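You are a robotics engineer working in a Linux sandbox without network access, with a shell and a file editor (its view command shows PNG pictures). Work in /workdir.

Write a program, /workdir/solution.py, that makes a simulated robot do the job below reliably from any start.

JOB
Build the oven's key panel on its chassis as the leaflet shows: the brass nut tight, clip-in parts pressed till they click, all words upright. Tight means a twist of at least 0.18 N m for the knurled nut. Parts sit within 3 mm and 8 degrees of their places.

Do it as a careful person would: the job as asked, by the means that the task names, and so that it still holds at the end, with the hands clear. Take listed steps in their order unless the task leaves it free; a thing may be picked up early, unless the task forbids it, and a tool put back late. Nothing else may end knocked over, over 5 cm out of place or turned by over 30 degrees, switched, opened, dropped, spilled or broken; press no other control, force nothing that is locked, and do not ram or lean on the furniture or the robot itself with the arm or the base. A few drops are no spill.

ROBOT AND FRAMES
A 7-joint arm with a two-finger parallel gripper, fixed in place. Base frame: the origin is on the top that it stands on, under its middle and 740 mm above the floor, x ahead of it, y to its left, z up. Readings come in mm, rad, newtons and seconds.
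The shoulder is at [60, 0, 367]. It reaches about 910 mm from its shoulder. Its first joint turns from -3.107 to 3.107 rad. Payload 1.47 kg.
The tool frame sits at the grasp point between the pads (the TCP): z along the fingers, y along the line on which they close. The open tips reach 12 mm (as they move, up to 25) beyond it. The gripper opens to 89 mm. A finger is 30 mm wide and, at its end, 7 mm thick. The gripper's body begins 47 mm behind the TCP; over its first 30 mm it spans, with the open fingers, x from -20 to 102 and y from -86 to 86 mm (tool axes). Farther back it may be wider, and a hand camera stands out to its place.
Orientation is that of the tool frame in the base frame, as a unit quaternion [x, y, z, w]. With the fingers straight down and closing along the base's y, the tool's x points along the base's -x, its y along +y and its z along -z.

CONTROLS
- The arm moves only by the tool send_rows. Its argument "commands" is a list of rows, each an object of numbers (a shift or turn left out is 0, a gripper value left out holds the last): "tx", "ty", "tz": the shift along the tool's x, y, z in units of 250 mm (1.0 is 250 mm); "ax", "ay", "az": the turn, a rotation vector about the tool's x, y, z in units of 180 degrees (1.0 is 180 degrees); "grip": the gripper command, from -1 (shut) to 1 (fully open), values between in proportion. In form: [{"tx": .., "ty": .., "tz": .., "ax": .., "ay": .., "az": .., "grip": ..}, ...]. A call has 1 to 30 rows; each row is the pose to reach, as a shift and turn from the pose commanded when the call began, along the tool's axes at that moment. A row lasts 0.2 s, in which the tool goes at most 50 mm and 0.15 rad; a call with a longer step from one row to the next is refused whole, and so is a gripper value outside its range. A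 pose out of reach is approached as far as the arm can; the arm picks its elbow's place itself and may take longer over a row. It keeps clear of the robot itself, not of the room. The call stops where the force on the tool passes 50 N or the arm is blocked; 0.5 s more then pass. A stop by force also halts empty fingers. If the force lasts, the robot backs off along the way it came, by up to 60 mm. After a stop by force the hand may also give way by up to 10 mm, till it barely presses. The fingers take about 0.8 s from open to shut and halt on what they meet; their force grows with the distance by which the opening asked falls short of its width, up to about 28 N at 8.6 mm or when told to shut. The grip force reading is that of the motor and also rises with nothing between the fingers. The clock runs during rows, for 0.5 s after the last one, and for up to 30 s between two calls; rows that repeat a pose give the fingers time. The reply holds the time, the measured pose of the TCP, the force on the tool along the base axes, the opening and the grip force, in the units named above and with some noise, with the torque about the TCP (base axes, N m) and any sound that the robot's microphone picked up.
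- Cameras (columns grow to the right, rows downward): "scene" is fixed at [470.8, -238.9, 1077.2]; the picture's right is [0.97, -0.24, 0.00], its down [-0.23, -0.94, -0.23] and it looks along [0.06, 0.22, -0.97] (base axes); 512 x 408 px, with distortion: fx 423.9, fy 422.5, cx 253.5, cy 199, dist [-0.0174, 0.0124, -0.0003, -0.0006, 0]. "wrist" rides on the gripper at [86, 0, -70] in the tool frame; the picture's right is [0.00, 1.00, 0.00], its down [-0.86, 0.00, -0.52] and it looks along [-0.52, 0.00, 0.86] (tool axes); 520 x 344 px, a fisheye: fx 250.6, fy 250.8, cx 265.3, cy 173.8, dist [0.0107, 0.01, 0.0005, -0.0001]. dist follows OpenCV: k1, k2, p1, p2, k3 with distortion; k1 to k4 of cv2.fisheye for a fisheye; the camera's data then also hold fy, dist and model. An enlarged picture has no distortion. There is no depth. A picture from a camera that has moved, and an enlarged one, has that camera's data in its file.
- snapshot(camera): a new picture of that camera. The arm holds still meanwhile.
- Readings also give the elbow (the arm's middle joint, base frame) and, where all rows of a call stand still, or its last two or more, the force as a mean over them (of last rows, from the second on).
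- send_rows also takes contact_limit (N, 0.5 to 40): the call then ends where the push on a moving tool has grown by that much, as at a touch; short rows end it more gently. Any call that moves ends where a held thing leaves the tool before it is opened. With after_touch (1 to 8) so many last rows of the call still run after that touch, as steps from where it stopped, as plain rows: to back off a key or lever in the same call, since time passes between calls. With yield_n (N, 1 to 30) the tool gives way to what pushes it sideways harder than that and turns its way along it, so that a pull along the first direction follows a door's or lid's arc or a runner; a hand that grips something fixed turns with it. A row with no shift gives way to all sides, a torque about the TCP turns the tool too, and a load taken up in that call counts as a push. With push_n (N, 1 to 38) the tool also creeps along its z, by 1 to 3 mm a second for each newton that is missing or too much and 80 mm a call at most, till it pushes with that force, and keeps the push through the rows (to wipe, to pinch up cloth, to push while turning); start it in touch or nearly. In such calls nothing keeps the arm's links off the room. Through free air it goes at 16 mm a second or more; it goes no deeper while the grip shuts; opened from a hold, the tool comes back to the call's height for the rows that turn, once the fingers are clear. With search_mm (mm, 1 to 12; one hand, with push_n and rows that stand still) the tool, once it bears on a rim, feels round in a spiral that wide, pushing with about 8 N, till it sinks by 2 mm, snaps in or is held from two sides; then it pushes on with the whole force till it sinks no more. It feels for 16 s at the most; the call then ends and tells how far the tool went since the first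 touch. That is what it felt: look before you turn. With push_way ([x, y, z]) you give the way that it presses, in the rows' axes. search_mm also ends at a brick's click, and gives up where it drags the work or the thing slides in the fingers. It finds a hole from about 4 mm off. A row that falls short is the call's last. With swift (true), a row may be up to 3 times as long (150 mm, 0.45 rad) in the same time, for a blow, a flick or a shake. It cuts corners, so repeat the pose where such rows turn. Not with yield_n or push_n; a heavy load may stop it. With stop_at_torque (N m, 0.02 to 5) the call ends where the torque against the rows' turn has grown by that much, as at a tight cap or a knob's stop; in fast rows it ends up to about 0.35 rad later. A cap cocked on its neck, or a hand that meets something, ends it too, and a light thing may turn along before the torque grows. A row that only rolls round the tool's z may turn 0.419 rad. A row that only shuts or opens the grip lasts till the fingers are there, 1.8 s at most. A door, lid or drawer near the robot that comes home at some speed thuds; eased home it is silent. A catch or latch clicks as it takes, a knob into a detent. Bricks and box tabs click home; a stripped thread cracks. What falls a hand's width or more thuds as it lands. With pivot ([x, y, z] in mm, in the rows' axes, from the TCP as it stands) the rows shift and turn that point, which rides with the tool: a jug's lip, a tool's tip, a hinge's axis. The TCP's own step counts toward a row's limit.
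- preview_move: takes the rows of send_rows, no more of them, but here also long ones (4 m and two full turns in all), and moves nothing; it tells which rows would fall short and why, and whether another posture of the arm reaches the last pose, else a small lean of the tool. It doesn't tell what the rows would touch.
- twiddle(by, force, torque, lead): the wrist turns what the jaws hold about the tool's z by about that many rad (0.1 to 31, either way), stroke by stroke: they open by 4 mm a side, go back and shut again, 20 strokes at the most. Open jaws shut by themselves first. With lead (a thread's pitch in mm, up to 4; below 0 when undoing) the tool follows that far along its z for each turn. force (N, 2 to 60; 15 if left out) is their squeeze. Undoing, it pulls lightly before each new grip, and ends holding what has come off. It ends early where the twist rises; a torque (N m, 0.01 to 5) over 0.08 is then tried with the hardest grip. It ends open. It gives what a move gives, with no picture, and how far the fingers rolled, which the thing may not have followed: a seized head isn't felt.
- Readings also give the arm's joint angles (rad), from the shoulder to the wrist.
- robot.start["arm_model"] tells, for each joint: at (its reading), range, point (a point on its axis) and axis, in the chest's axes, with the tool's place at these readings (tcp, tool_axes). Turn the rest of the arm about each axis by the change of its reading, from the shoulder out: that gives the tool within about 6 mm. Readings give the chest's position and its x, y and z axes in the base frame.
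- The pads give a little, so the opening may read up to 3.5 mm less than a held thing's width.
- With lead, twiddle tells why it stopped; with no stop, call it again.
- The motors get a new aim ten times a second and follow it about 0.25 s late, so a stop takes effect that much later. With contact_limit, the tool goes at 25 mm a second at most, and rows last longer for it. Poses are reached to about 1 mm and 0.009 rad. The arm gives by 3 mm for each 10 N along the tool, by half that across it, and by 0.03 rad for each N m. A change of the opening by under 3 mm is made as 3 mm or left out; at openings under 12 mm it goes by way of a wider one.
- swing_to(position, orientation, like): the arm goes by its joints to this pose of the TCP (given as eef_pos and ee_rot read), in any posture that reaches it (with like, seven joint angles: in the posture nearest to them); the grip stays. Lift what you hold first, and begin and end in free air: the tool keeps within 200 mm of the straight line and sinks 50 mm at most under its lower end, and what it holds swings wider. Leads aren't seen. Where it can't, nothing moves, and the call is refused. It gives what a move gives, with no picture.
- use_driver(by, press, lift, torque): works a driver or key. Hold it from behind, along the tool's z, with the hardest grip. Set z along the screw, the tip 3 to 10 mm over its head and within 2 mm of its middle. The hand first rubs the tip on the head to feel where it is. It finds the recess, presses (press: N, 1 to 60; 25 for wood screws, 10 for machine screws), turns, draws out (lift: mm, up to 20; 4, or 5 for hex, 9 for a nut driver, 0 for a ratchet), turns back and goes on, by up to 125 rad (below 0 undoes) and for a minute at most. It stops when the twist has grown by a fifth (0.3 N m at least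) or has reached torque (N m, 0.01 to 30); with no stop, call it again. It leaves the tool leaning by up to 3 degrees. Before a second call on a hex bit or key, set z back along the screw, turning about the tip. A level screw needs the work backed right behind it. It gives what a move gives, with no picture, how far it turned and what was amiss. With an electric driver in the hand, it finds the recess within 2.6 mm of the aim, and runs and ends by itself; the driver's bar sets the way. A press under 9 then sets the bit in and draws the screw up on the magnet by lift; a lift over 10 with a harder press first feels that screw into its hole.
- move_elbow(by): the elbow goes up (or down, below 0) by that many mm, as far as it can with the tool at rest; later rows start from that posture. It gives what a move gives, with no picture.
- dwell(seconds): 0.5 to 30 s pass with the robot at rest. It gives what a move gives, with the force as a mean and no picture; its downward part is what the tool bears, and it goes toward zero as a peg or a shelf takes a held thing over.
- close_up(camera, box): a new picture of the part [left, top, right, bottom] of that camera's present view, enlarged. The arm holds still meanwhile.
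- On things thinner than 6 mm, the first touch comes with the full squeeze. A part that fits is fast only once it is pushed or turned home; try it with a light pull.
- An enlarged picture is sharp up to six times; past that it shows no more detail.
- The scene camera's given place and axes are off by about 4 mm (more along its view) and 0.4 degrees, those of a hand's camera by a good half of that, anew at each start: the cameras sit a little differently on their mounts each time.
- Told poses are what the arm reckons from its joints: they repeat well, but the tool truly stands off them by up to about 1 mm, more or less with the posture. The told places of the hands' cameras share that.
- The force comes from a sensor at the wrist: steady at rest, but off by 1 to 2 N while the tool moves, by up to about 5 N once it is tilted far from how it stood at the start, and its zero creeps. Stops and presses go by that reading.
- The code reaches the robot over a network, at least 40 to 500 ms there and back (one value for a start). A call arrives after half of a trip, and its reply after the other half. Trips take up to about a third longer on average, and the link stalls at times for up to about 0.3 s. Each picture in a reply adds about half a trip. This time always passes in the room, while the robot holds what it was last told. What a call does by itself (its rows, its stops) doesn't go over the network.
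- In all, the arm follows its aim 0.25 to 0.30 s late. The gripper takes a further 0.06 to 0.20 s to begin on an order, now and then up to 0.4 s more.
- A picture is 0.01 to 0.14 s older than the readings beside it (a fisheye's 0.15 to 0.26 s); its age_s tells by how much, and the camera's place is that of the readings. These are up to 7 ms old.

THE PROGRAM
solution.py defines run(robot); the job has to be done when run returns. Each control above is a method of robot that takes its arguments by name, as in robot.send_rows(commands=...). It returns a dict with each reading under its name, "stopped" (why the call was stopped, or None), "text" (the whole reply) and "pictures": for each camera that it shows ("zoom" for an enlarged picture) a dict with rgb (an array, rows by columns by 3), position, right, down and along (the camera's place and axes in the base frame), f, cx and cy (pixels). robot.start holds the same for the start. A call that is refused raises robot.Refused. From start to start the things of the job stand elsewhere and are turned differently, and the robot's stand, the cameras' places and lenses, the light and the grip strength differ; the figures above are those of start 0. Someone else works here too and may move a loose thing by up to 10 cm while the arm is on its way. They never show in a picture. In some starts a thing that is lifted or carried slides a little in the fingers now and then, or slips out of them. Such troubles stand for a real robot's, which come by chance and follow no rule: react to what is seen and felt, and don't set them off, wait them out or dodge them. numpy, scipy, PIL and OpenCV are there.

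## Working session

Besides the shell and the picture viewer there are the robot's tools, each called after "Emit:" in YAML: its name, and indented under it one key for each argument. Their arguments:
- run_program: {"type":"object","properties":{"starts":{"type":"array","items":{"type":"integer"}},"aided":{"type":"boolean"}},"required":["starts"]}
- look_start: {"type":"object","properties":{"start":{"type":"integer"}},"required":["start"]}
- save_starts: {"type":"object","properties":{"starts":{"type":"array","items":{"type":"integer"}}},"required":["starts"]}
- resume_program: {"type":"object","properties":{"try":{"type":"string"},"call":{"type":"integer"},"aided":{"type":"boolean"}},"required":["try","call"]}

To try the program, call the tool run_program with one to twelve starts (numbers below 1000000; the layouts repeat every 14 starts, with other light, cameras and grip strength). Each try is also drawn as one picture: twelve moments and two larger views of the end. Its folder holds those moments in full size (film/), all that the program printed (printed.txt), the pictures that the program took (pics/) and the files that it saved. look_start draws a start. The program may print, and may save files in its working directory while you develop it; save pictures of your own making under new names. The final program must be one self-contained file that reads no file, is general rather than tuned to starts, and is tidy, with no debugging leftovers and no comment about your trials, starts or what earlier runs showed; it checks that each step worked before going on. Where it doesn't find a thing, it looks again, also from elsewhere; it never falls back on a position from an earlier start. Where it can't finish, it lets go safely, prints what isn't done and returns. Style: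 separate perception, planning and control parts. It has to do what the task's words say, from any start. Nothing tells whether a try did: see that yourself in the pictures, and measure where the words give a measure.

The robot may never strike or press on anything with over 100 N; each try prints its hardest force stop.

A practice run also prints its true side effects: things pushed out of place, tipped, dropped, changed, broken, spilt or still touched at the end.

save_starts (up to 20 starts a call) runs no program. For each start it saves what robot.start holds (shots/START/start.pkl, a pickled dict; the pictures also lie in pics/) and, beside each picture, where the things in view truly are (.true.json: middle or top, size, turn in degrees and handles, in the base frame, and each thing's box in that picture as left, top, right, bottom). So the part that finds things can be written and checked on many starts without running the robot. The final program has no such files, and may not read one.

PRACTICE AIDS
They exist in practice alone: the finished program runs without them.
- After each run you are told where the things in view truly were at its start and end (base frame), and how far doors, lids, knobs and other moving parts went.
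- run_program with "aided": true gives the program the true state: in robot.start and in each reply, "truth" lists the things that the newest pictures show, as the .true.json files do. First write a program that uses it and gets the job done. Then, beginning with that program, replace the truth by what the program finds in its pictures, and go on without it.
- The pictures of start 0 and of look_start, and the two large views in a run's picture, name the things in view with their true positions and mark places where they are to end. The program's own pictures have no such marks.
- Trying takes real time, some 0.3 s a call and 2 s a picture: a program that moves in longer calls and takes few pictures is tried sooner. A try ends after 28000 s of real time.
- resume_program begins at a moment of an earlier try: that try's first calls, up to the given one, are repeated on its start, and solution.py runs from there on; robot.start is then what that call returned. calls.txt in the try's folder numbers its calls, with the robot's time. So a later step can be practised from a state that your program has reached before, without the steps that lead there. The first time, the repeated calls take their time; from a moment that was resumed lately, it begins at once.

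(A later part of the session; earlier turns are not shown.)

```bash
cd /workdir; ls; wc -l src/*
```

```text
__pycache__
dev
lm.py
mk.sh
mont.py
pics
runs
shots
solution.py
src
start0
tr.sh
v
    15 src/00_head.py
   256 src/10_geometry.py
   291 src/20_product.py
   102 src/30_view.py
   111 src/32_fit.py
   196 src/34_find.py
    36 src/36_track.py
   149 src/38_fallen.py
    53 src/39_scene.py
    79 src/50_kinematics.py
   352 src/52_plan.py
   148 src/70_arm.py
   136 src/72_survey.py
   355 src/74_fit.py
  2279 total
```

```bash
cd /workdir; cat src/00_head.py src/10_geometry.py src/20_product.py
```

```text
"""Builds the microwave oven key panel on its chassis, in the order of the leaflet.

Lengths are in mm, angles in rad unless a name says otherwise, poses are 4x4 matrices.
The file has five parts: geometry, product data, perception, planning and control.
"""
import itertools
import re
from dataclasses import dataclass, field
from functools import cached_property, lru_cache

import cv2
import numpy as np
from scipy import ndimage, sparse
from scipy.spatial.transform import Rotation


# =============================================================================
# Geometry
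# =============================================================================

UP = np.array([0.0, 0.0, 1.0])


def unit(v):
    v = np.asarray(v, float)
    return v / np.maximum(np.linalg.norm(v, axis=-1, keepdims=True), 1e-12)


def wrap(angle, period=2 * np.pi):
    return (angle + period / 2) % period - period / 2


def pose(position=(0, 0, 0), turn=(0, 0, 0)):
    """Pose from a position and a rotation vector."""
    T = np.eye(4)
    T[:3, :3] = cv2.Rodrigues(np.array(turn, float))[0]
    T[:3, 3] = position
    return T


def flat_pose(x, y, z=0.0, yaw=0.0):
    return pose((x, y, z), (0, 0, yaw))


def inverse(T):
    out = np.eye(4)
    out[:3, :3] = T[:3, :3].T
    out[:3, 3] = -T[:3, :3].T @ T[:3, 3]
    return out


def apply(T, points):
    return np.asarray(points, float) @ T[:3, :3].T + T[:3, 3]


def shifted(T, by):
    out = T.copy()
    out[:3, 3] += by
    return out


def turn_of(T):
    return Rotation.from_matrix(T[:3, :3]).as_rotvec()


def yaw_of(T):
    return np.arctan2(T[1, 0], T[0, 0])


def heading(yaw):
    return np.array([np.cos(yaw), np.sin(yaw), 0.0])


def turn_between(a, b):
    """The least turn that takes one direction to another."""
    axis = np.cross(a, b)
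    return pose(turn=unit(axis if np.linalg.norm(axis) > 1e-9 else (1, 0, 0)) * np.arctan2(np.linalg.norm(axis), np.dot(a, b)))


def angle_between(A, B):
    return np.linalg.norm(turn_of(inverse(A) @ B))


def stands(place):
    """Whether a part at this pose stands upright on the table."""
    return place[2, 2] > 0.999 and place[2, 3] < 0.5


def box_corners(low, high):
    return np.array(list(itertools.product(*zip(low, high))))


def tool_pose(position, yaw, pitch=0.0, roll=0.0):
    """Fingers down with the camera side towards yaw; a positive pitch swings the tips that way."""
    return flat_pose(*position, yaw) @ pose(turn=(np.pi + roll, 0, 0)) @ pose(turn=(0, pitch, 0))


class Shape:
    """A thing as the camera sees it: short pieces of its edges, round walls, and solids that hide them."""

    def __init__(self):
        self.pieces, self.walls, self.blocks, self.posts = [], [], [], []

    def edge(self, a, b, face1, face2, bevel=0.0, weight=1.0, tone=0, step=4.0):
        """A straight convex edge between two faces; tone is +1 for a light thing on a dark ground."""
        a, b = np.array(a, float), np.array(b, float)
        length = np.linalg.norm(b - a)
        count = max(1, int(round(length / step)))
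        for share in (np.arange(count) + 0.5) / count:
            middle = (a + b) / 2 + (b - a) * (share - 0.5) * (1 - min(2.0 / length, 0.4))
            self.pieces.append(np.r_[middle, (b - a) / length, face1, face2, 0.4 * length / count, bevel, weight, tone])
        return self

    def rim(self, size, z, up, at=(0, 0), inward=False, **look):
        """The four edges of a rectangle at height z; up is +1 on a top face, -1 on a bottom face."""
        half, centre = np.array(size) / 2, np.r_[at, z]
        for axis, side in itertools.product((0, 1), (-1, 1)):
            out, along = np.eye(3)[axis] * side, np.eye(3)[1 - axis] * half[1 - axis]
            middle = centre + out * half[axis]
            self.edge(middle - along, middle + along, UP * up, -out if inward else out, **look)
        return self

    def block(self, size, z0, z1, at=(0, 0)):
        half = np.array(size) / 2
        self.blocks.append(np.r_[np.array(at) - half, z0, np.array(at) + half, z1])
        return self

    def post(self, radius, z0, z1, at=(0, 0)):
        self.posts.append(np.r_[at, radius, z0, z1])
        return self

    def box(self, size, z0, z1, at=(0, 0), solid=True, **look):
        self.rim(size, z1, 1, at, **look).rim(size, z0, -1, at, **look)
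        if z1 - z0 > 3.5:
            for sx, sy in itertools.product((-1, 1), (-1, 1)):
                corner = np.array(at) + np.array(size) * (sx, sy) / 2
                self.edge(np.r_[corner, z0], np.r_[corner, z1], (sx, 0, 0), (0, sy, 0), **look)
        return self.block(size, z0, z1, at) if solid else self

    def collar(self, outer, inner, z0, z1, at=(0, 0), **look):
        """A rectangular wall round an opening."""
        self.box(outer, z0, z1, at, solid=False, **look)
        self.rim(inner, z1, 1, at, True, **look).rim(inner, z0, -1, at, True, **look)
        for axis, side in itertools.product((0, 1), (-1, 1)):
            size, shift = list(outer), np.zeros(2)
            size[axis] = (outer[axis] - inner[axis]) / 2
            shift[axis] = side * (outer[axis] + inner[axis]) / 4
            self.block(size, z0, z1, np.array(at) + shift)
        return self

    def circle(self, radius, z, face1, face2, at=(0, 0), bevel=0.0, weight=1.0, tone=0, count=24):
        """A round edge between two faces whose normals are given as (outward, upward)."""
        for angle in np.arange(count) * 2 * np.pi / count:
            out = heading(angle)
            faces = [unit(out * face[0] + UP * face[1]) for face in (face1, face2)]
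            self.pieces.append(np.r_[np.r_[at, z] + out * radius, np.cross(UP, out), faces[0], faces[1],
                                     min(2.4 / count, 0.1) * radius, bevel, weight, tone])
        return self

    def turned(self, profile, at=(0, 0), **look):
        """A turned body; its profile of (radius, z) runs from the underside over the outside to the top."""
        profile = np.array(profile, float)
        steps = np.diff(profile, axis=0)
        faces = unit(np.c_[steps[:, 1], -steps[:, 0]])
        for (radius, z), face1, face2 in zip(profile[1:-1], faces[:-1], faces[1:]):
            if face1[0] * face2[1] - face1[1] * face2[0] > 0.05:
                self.circle(radius, z, face1, face2, at, **look)
        for (r0, z0), (r1, z1) in zip(profile[:-1], profile[1:]):
            if abs(r1 - r0) < 1e-6 and z1 - z0 > 2:
                self.post(r0, z0, z1, at)
                self.walls.append(np.r_[at, r0, z0, z1, look.get("weight", 1.0), look.get("tone", 0)])
        return self

    def add(self, other, at):
        """Take in another shape, shifted to a place."""
        x, y, z = at
        self.pieces += [np.r_[piece[:3] + at, piece[3:]] for piece in other.pieces]
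        self.walls += [wall + (x, y, 0, z, z, 0, 0) for wall in other.walls]
        self.blocks += [block + (x, y, z, x, y, z) for block in other.blocks]
        self.posts += [post + (x, y, 0, z, z) for post in other.posts]
        return self

    @cached_property
    def boxes(self):
        """The lowest and the highest corner of the box round each solid."""
        return np.reshape(self.blocks + [(x - r, y - r, z0, x + r, y + r, z1) for x, y, r, z0, z1 in self.posts], (-1, 2, 3))

    @cached_property
    def bounds(self):
        return self.boxes[:, 0].min(0), self.boxes[:, 1].max(0)

    def gap(self, points):
        """The distance of each point from the nearest solid; below zero inside one."""
        outside = [np.maximum(block[:3] - points, points - block[3:]) for block in self.blocks]
        outside += [np.c_[np.hypot(*(points[:, :2] - (x, y)).T) - radius, np.maximum(z0 - points[:, 2], points[:, 2] - z1)]
                    for x, y, radius, z0, z1 in self.posts]
        return np.min([np.linalg.norm(np.maximum(out, 0), axis=1) + np.minimum(out.max(1), 0) for out in outside], axis=0)

    def skin(self, step):
        """Points all over the faces of the blocks."""
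        points = []
        for block in self.blocks:
            lines = [np.linspace(low, high, int((high - low) / step) + 2) for low, high in zip(block[:3], block[3:])]
            filled = np.stack(np.meshgrid(*lines), -1).reshape(-1, 3)
            points.append(filled[((filled == block[:3]) | (filled == block[3:])).any(1)])
        return np.concatenate(points)

    def hides(self, points, eye, margin=-0.15):
        """Which points a solid, grown by margin, hides from the eye."""
        ray = eye - points
        ray = np.where(np.abs(ray) < 1e-9, 1e-9, ray)

        def crosses(blocks):
            t0 = (blocks[None, :, :3] - margin - points[:, None]) / ray[:, None]
            t1 = (blocks[None, :, 3:] + margin - points[:, None]) / ray[:, None]
            enter, leave = np.minimum(t0, t1).max(2), np.maximum(t0, t1).min(2)
            return ((enter < leave) & (leave > 0) & (enter < 1)).any(1)

        hidden = np.zeros(len(points), bool)
        if not (self.blocks or self.posts) or not crosses(np.concatenate(self.bounds)[None]).any():
            return hidden
        if self.blocks:
            hidden |= crosses(np.array(self.blocks))
        for x, y, radius, z0, z1 in self.posts:
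            t0, t1 = (z0 - margin - points[:, 2]) / ray[:, 2], (z1 + margin - points[:, 2]) / ray[:, 2]
            first, last = np.maximum(np.minimum(t0, t1), 0), np.minimum(np.maximum(t0, t1), 1)
            offset = points[:, :2] - (x, y)
            nearest = np.clip(-(offset * ray[:, :2]).sum(1) / (ray[:, :2] ** 2).sum(1), first, last)
            hidden |= (first < last) & (np.linalg.norm(offset + ray[:, :2] * nearest[:, None], axis=1) < radius + margin)
        return hidden

    def seen_from(self, eye, cull=True):
        """The edge pieces as seen from the eye (in the shape's frame); hidden ones get no weight or are left out."""
        rows = list(self.pieces)
        for x, y, radius, z0, z1, weight, tone in self.walls:
            towards = np.arctan2(eye[1] - y, eye[0] - x)
            spread = np.arccos(min(radius / max(np.hypot(eye[0] - x, eye[1] - y), 1e-6), 1.0))
            count = max(1, int(round((z1 - z0) / 3)))
            for side, k in itertools.product((-1, 1), range(count)):
                out = heading(towards + side * spread)
                along = np.cross(UP, out)
                rows.append(np.r_[np.r_[x, y, z0 + (z1 - z0) * (k + 0.5) / count] + out * radius, UP, unit(out + along),
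                                  unit(out - along), 0.4 * (z1 - z0) / count, 0.0, weight * (spread > 0.9), tone])
        rows = np.array(rows)
        points, tangent, face1, face2 = (rows[:, k:k + 3] for k in (0, 3, 6, 9))
        half, bevel, weight, tone = rows[:, 12:].T
        view = unit(eye - points)
        facing = np.c_[(face1 * view).sum(1), (face2 * view).sum(1)]
        outline = facing.min(1) < 0.0
        out = unit(np.cross(tangent, view))
        out *= np.where(((face1 + face2) * out).sum(1) < 0, -1.0, 1.0)[:, None]
        weight = weight * np.where(outline, 1.0, np.where(facing.min(1) < 0.15, 0.5, 0.3))
        weight = weight * (facing.max(1) > 0.15) * (np.abs((tangent * view).sum(1)) < 0.93)
        weight = weight * ~self.hides(points, eye)
        points = points + bevel[:, None] * (np.where(outline[:, None], out, unit(face1 + face2)) - face1 - face2)
        edges = Edges(points, tangent * half[:, None], out, weight, tone * outline, outline)
        return edges.pick(weight > 0) if cull else edges


@dataclass
class Edges:
    points: np.ndarray
    span: np.ndarray
    out: np.ndarray
    weight: np.ndarray
    tone: np.ndarray
    outline: np.ndarray

    def pick(self, which):
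        return Edges(*(values[which] for values in vars(self).values()))



# =============================================================================
# Product data: the parts, the chassis and the leaflet's steps
# =============================================================================
# A part's frame has its origin in the middle of its underside and x the way its words read.
# The chassis' frame has its origin in the middle of the plate's top and y towards the display.

PLATE_HEIGHT, WOOD_SIZE = 24.0, (139.5, 278.5)
THREAD_PITCH, NUT_TORQUE = 1.0, 0.25    # mm, and N m with a margin over the 0.18 asked for
DISPLAY_Y, KEYS_Y, WELLS_Y, OPEN_Y = 101.7, 33.67, -81.34, -114.37
BEEPER_AT, SHAFT_AT = (-34.0, -14.36), (0.0, -40.35)
KEY_PITCH = (26.0, 14.5)
UP_FACE = (0, 1)
KEY_PLACES = [(i * KEY_PITCH[0], j * KEY_PITCH[1]) for j in (1, -1) for i in (-1, 0, 1)]


@dataclass(eq=False)
class Body:
    """What parts of one build have in common."""
    size: tuple
    shape: Shape
    entry: float         # how far above home it can first meet something
    guided: float        # how far above home it is safely within its guides
    tips: float          # height of the finger tips over its underside while it is fitted
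    round: bool = False
    deck: float = None   # height of the face that has its outline, if that is not its top
    head: tuple = None   # length and width of a block on that face, which the jaws may take instead
    prod: tuple = None   # height and heading of the shut finger tips where they press on it
    coiled: bool = False
    either_end: bool = False    # it is the same upside down
    hollow: float = None        # depth of its hollow underside, whose floor has a bore

    def __post_init__(self):
        self.deck, self.head = self.deck or self.size[2], self.head or self.size[:2]
        self.prod = self.prod or (self.size[2], -np.pi / 2)
        self.centre = UP * self.size[2] / 2
        self.flip = self.rolled((np.pi, 0, 0))
        self.solid = Shape().post(self.size[0] / 2, 0, self.size[2]) if self.round else self.shape

    def outline(self, grow=0.0, z=0.0, step=3.0):
        """Points round the body's footprint."""
        a, b = self.size[0] / 2 + grow, self.size[1] / 2 + grow
        if self.round:
            angles = np.linspace(0, 2 * np.pi, int(2 * np.pi * a / step) + 4, endpoint=False)
            return np.c_[a * np.cos(angles), a * np.sin(angles), 0 * angles + z]
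        xs, ys = np.linspace(-a, a, int(2 * a / step) + 2), np.linspace(-b, b, int(2 * b / step) + 2)
        return np.array([(x, y, z) for x in xs for y in (-b, b)] + [(x, y, z) for x in (-a, a) for y in ys[1:-1]])

    def corners(self, grow=0.0):
        a, b = self.size[0] / 2 + grow, self.size[1] / 2 + grow
        return box_corners((-a, -b, 0), (a, b, self.size[2]))

    def skin(self):
        """Points over the body's sides and underside."""
        rings = [self.outline(-inset, 0.0, 7.0) for inset in np.arange(0, self.size[1] / 2, 7.0)]
        return np.concatenate(rings + [self.outline(0.0, z, 7.0) for z in (self.size[2] / 2, self.size[2])])

    def rolled(self, turn):
        """A turn about the body's centre."""
        return pose(self.centre, turn) @ pose(-self.centre)

    def tidied(self, place):
        """Of the poses that look alike, the one that is most upright and, if the body is round, has its y level."""
        if self.either_end and place[2, 2] < 0:
            place = place @ self.flip
        return place @ flat_pose(0, 0, 0, np.arctan2(place[2, 1], place[2, 0])) if self.round else place

    def on_ground(self, turn):
        """The pose of the body, turned so, that touches the table with its centre over the origin."""
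        place = pose(turn=turn_of(turn)) @ pose(-self.centre)
        return shifted(place, -apply(place, self.corners())[:, 2].min() * UP)

    def on_face(self, place):
        """The pose in which the body lies on the table on the face that looks down the most."""
        place = self.tidied(place)
        face = np.argmax(np.abs(place[2, :3]))
        lying = self.on_ground(turn_between(np.sign(place[2, face]) * place[:3, face], UP) @ place)
        return shifted(lying, apply(place, self.centre) * (1, 1, 0))


@dataclass(eq=False)
class Part:
    name: str
    body: Body
    colour: tuple              # red, green and blue, with the table's grey as one
    seat: tuple                # its origin on the chassis when it is home
    mark: np.ndarray = None    # what is printed on its top
    worded: bool = False
    joint: str = "clip"        # or "thread", or "rest" for a part that only lies on its place
    turn: float = 0.0          # heading of the hand on the chassis while a round part is fitted


MARK_SCALE = 4    # pixels of a mark to the mm


def stroke_mark(size, strokes, width, light=True):
    """A printed sign, drawn from strokes; rows run with y."""
    fine = 8 * MARK_SCALE
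    image = np.zeros((size[1] * fine, size[0] * fine), np.uint8)
    lines = [np.round((np.array(stroke) + np.array(size) / 2) * fine).astype(np.int32) for stroke in strokes]
    cv2.polylines(image, lines, False, 255, int(width * fine))
    return cv2.resize(image, None, fx=1 / 8, fy=1 / 8, interpolation=cv2.INTER_AREA) * np.float32(1 if light else -1)


def hole_mark(diameter):
    return stroke_mark((int(diameter) + 6,) * 2, [[(0, -0.05), (0, 0.05)]], diameter, light=False)


LETTERS = {
    "S": [[(1, .8), (.75, 1), (.25, 1), (0, .78), (.2, .56), (.8, .44), (1, .22), (.75, 0), (.25, 0), (0, .2)]],
    "T": [[(0, 1), (1, 1)], [(.5, 1), (.5, 0)]],
    "O": [[(0, .3), (0, .7), (.28, 1), (.72, 1), (1, .7), (1, .3), (.72, 0), (.28, 0), (0, .3)]],
    "P": [[(0, 0), (0, 1), (.75, 1), (1, .8), (1, .6), (.75, .4), (0, .4)]],
    "A": [[(0, 0), (.5, 1), (1, 0)], [(.15, .3), (.85, .3)]],
    "R": [[(0, 0), (0, 1), (.7, 1), (.92, .82), (.92, .62), (.7, .45), (0, .45)], [(.55, .45), (1, 0)]],
    "E": [[(1, 0), (0, 0), (0, 1), (1, 1)], [(0, .5), (.9, .5)]],
    "N": [[(0, 0), (0, 1), (1, 0), (1, 1)]],
}


def word_mark(word, spans, height):
    width = 0.19 * height
    strokes = [(left + width / 2, (width - height) / 2) + np.array(stroke) * (right - left - width, height - width)
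               for letter, (left, right) in zip(word, spans) for stroke in LETTERS[letter]]
    return stroke_mark((int(spans[-1][1]) * 2 + 2, 10), strokes, width)


def cap_marks():
    """The signs on the six small caps, in the order of the key card."""
    around, along = np.linspace(0, 2 * np.pi, 25), np.linspace(-5.7, 5.7, 25)
    circle = np.c_[np.cos(around), np.sin(around)]
    signs = [([[4.2 * circle[k], -4.2 * circle[k]] for k in (2, 6, 10)], True),
             ([np.c_[along, y - 0.7 * np.sin(along * 1.15)] for y in (-2.8, 0, 2.8)], True),
             ([[(-2.7, 4.2), (2.7, 4.2), (-2.7, -4.2), (2.7, -4.2), (-2.7, 4.2)]], False),
             ([[(-3.5, 0), (3.5, 0)]], False),
             ([radius * circle for radius in (4.4, 1.8, 1.0, 0.3)], True),
             ([[(-3.5, 0), (3.5, 0)], [(0, -3.5), (0, 3.5)]], True)]
    return [stroke_mark((15, 10), strokes, 1.1, light) for strokes, light in signs]


def washer_shape(radius, bore, height, chamfer):
    shape = Shape().turned([(bore + 1, 0), (radius - chamfer, 0), (radius, chamfer), (radius, height - chamfer),
                            (radius - chamfer, height), (bore + 1, height), (bore, height - 1), (bore, 1), (bore + 1, 0)])
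    shape.posts.pop()
    return shape


def peg_shape(radius, height, foot, head, **look):
    return Shape().turned([(0, 0), (radius - foot, 0), (radius, foot), (radius, height - head),
                           (radius - head, height), (0, height)], **look)


def spring_shape():
    shape = Shape().turned([(0, 0), (5.4, 0), (5.4, 13.5), (0, 13.5)], count=16)
    return shape.circle(4.2, 13.5, UP_FACE, (-1, 0), count=16)


def key_shape(size):
    return Shape().box(size[:2], 0, size[2], bevel=0.5)


def display_board_shape():
    shape = Shape().box((66, 28), 6.9, 8.5, bevel=0.3)
    return shape.box((49.5, 18.8), 8.5, 16.4, bevel=0.3).box((50, 18), 0, 6.9, bevel=0.3)


def switch_board_shape():
    shape = Shape().box((72, 47), 6.9, 8.5, bevel=0.3).box((40, 18), 0, 6.9, bevel=0.3)
    for at in KEY_PLACES:
        shape.rim((10, 10), 12.5, 1, at, bevel=0.4, step=5).block((10, 10), 8.5, 12.5, at)
    return shape


def frame_shape():
    shape = Shape().box((88, 58), 0, 18, bevel=0.5).rim((82, 52), 0, -1, inward=True)
    for at in KEY_PLACES:
        shape.rim((20.8, 14.8), 18, 1, at, inward=True, bevel=0.3, step=5)
    return shape


def cover_shape():
    shape = Shape().box((84, 44), 0, 20, bevel=0.4).rim((78, 38), 0, -1, inward=True)
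    return shape.rim((56.5, 24.4), 20, 1, inward=True, weight=2.0)


def chassis_shape():
    shape = Shape().box((95, 264), -11, 0.4, bevel=1.0, step=9, weight=0.3).block(WOOD_SIZE, -PLATE_HEIGHT, -11)
    shape.collar((56.7, 24.7), (50.5, 18.5), 0.6, 5.8, (0, DISPLAY_Y), tone=1, bevel=0.75)
    shape.collar((46.7, 24.7), (40.5, 18.5), 0.6, 5.8, (0, KEYS_Y), tone=1, bevel=0.75)
    for side in (-1, 1):
        for x, y, length in ((37.2, DISPLAY_Y, 37.2), (39.2, KEYS_Y, 51.2), (23.2, OPEN_Y, 19.3)):
            shape.box((3, length), 0.6, 5.8, (side * x, y), tone=1, bevel=1.06)
        for y in (-90, 90):
            shape.block((22, 25), -11, 2, (side * 58.6, y))
        shape.collar((38.65, 22.65), (32.5, 16.55), 0.6, 6.9, (side * 25, WELLS_Y), bevel=0.75)
        shape.turned([(0, 0.4), (3.05, 0.4), (3.05, 9.7), (1.85, 10.9), (0, 10.9)], (side * 12.5, OPEN_Y), tone=1, count=12)
    shape.turned([(7.22, 0.6), (9.45, 0.6), (10.35, 1.5), (10.35, 4), (9.45, 4.9), (8.12, 4.9), (7.22, 4), (7.22, 1.8), (8, 0.6)],
                 BEEPER_AT, tone=1)
    shape.turned([(0, 0.4), (5, 0.4), (5, 18), (3.4, 19.6), (3, 19.6), (3, 27.2), (1.8, 28.4), (0, 28.4)], SHAFT_AT,
                 count=16, weight=0.5)
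    return shape


def leaflet_shape():
    """A leaning sheet's frame has its origin in the middle of its foot and y up the sheet."""
    shape = Shape().rim((421, 298), 0, 1, (0, 149), step=12).block((421, 298), -100, 0, (0, 149))
    for x, y0 in ((-202, 8), (-101, 95), (1, 8), (103, 95), (204, 8)):
        shape.edge((x, y0, 0), (x, 270, 0), UP, (1, 0, 0), step=15, weight=0.5)
    return shape.rim((34, 67), 0, 1, (104, 46), step=6)


def card_shape():
    shape = Shape().rim((201, 201), 0, 1, (0, 100), step=12).block((201, 201), -100, 0, (0, 100))
    return shape.rim((178, 160), 0, 1, (0, 88), step=10).rim((164, 76), 0, 1, (0, 99), step=10, weight=0.5)


CHASSIS = chassis_shape()
SHEET_LEAN = pose(turn=(np.radians(60), 0, 0))
# Each sheet's shape, and where it may stand: a middle in the chassis' frame, a distance and an angle.
SHEETS = [(leaflet_shape(), (0, 230), 110, 16), (card_shape(), (380, 230), 170, 50)]
ROBOT_STAND = Shape().block((400, 346), 68, 102, (-59, 43)).block((320, 230), 0, 70, (-50, 10)).post(72, 100, 440, (60, 0))


def leaflet_steps():
    """The parts in the order in which the leaflet has them fitted."""
    gold, green, slate = (1.05, 0.78, 0.24), (0.30, 0.68, 0.38), (0.46, 0.50, 0.58)
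    beeper = Body((14, 14, 13), peg_shape(7, 13.3, 0.8, 0.6).circle(1.4, 13.3, UP_FACE, UP_FACE, count=8, weight=3),
                  5, 3.3, 6.5, round=True)
    switch_board = Body((72, 47, 12.5), switch_board_shape(), 6, 4.3, 2.5, deck=8.5, prod=(8.5, 0.0))
    display_board = Body((66, 28, 16.4), display_board_shape(), 6, 4.3, 2.5, deck=8.5, head=(49.5, 18.8))
    ring = Body((46, 46, 7.6), washer_shape(23.1, 5.35, 7.6, 0.85), 23, 1.5, 1.8, round=True)
    spring = Body((11, 11, 14), spring_shape(), 11, 1.5, 7, round=True, coiled=True, either_end=True)
    nut = Body((25.5, 25.5, 9), washer_shape(12.65, 5.26, 9.2, 0.8), 16, 8.5, 2.0, round=True)
    frame = Body((88, 58, 18), frame_shape(), 12, 4.3, 6)
    cover = Body((84, 44, 20), cover_shape(), 14, 4.3, 9)
    cap = Body((20, 14, 16), key_shape((20, 14, 16)), 6, 4.9, 10)
    key = Body((32, 16, 17), key_shape((32, 16, 17)), 7, 5.4, 9.5)
    bar = Body((56, 26, 18), key_shape((56, 26, 18)), 14, 4.3, 9)
    knob = Body((36, 36, 21), peg_shape(18.1, 21.3, 0.8, 0.1).circle(14.4, 0, (0, -1), (-1, 0)), 19, 6.3, 8, round=True, hollow=9.5)
    caps = {"blue": (0.38, 0.70, 1.08), "orange": (1.33, 0.74, 0.27), "yellow": (1.36, 1.16, 0.33),
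            "white": (1.33, 1.33, 1.28), "purple": (0.78, 0.52, 0.93), "black": (0.27, 0.27, 0.27)}
    colon = stroke_mark((4, 14), [[(0, y - 0.1), (0, y + 0.1)] for y in (1.2, -4.45)], 2.0)
    start = word_mark("START", [(-12.5, -8), (-7.6, -3.1), (-3.2, 1.8), (2.6, 7.4), (7.8, 12.3)], 5.4)
    stop = word_mark("STOP", [(-12.4, -7), (-6.4, -1), (-0.7, 5.8), (6.7, 12)], 6.4)
    opens = word_mark("OPEN", [(-14.8, -7.4), (-6.1, -0.1), (1.1, 7.1), (8.3, 14.7)], 7.4)
    return [
        Part("beeper", beeper, gold, (*BEEPER_AT, 0), hole_mark(2.8)),
        Part("switch board", switch_board, green, (0, KEYS_Y, 0)),
        Part("display board", display_board, green, (0, DISPLAY_Y, 0), colon, worded=True),
        Part("scale ring", ring, (1.3, 1.3, 1.3), (*SHAFT_AT, 0), joint="rest", turn=np.radians(-75)),
        Part("left spring", spring, (0.7, 0.7, 0.7), (-12.5, OPEN_Y, 0), joint="rest"),
        Part("right spring", spring, (0.7, 0.7, 0.7), (12.5, OPEN_Y, 0), joint="rest"),
        Part("knurled nut", nut, gold, (*SHAFT_AT, 7.6), joint="thread"),
        Part("key frame", frame, slate, (0, KEYS_Y, 0)),
        Part("display cover", cover, slate, (0, DISPLAY_Y, 0)),
        *[Part(f"{name} cap", cap, colour, (x, KEYS_Y + y, 12), mark)
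          for (name, colour), (x, y), mark in zip(caps.items(), KEY_PLACES, cap_marks())],
        Part("START key", key, (0.36, 0.88, 0.45), (25, WELLS_Y, 0), start, worded=True),
        Part("STOP key", key, (1.12, 0.33, 0.30), (-25, WELLS_Y, 0), stop, worded=True),
        Part("OPEN key", bar, slate, (0, OPEN_Y, 0), opens, worded=True),
        Part("timer knob", knob, (0.3, 0.3, 0.3), (*SHAFT_AT, 8.7)),
    ]


# The hand, in the tool frame.

FULL_OPENING = 89.0
RELEASE = 4.5    # how much the jaws open to let a fitted part go


def tip_reach(opening):
    """How far the finger tips stand beyond the TCP; the fingers swing on links as they shut."""
    return np.sqrt(55.0 ** 2 - (opening / 2 - 9.0) ** 2) - 30.0


def finger_shape(opening):
    shape, tip = Shape(), tip_reach(opening)
    for side, (width, thickness, back, front) in itertools.product((-1, 1), ((30, 7, 38, 0), (18, 13, 38, 10))):
        shape.block((width, thickness), tip - back, tip - front, (0, side * (opening + thickness) / 2))
    return shape


def palm_shape(opening):
    """The fingers' links, the gripper's body and the camera on its stalk."""
    shape, tip = Shape(), tip_reach(opening)
    for side, (thickness, back, front) in itertools.product((-1, 1), ((22, 50, 38), (35, 62, 50))):
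        shape.block((34, thickness), tip - back, tip - front, (0, side * (opening + thickness) / 2))
    shape.block((34, 106 + 0.76 * opening), -95, tip - 62).block((40, 112), -77, -47).block((60, 116), -105, -77)
    shape.block((76, 116), -200, -105).block((38, 48), -138, -85, (-39, 0))
    return shape.block((40, 30), -98, -57, (90, 0)).block((50, 14), -130, -85, (55, 0))
```

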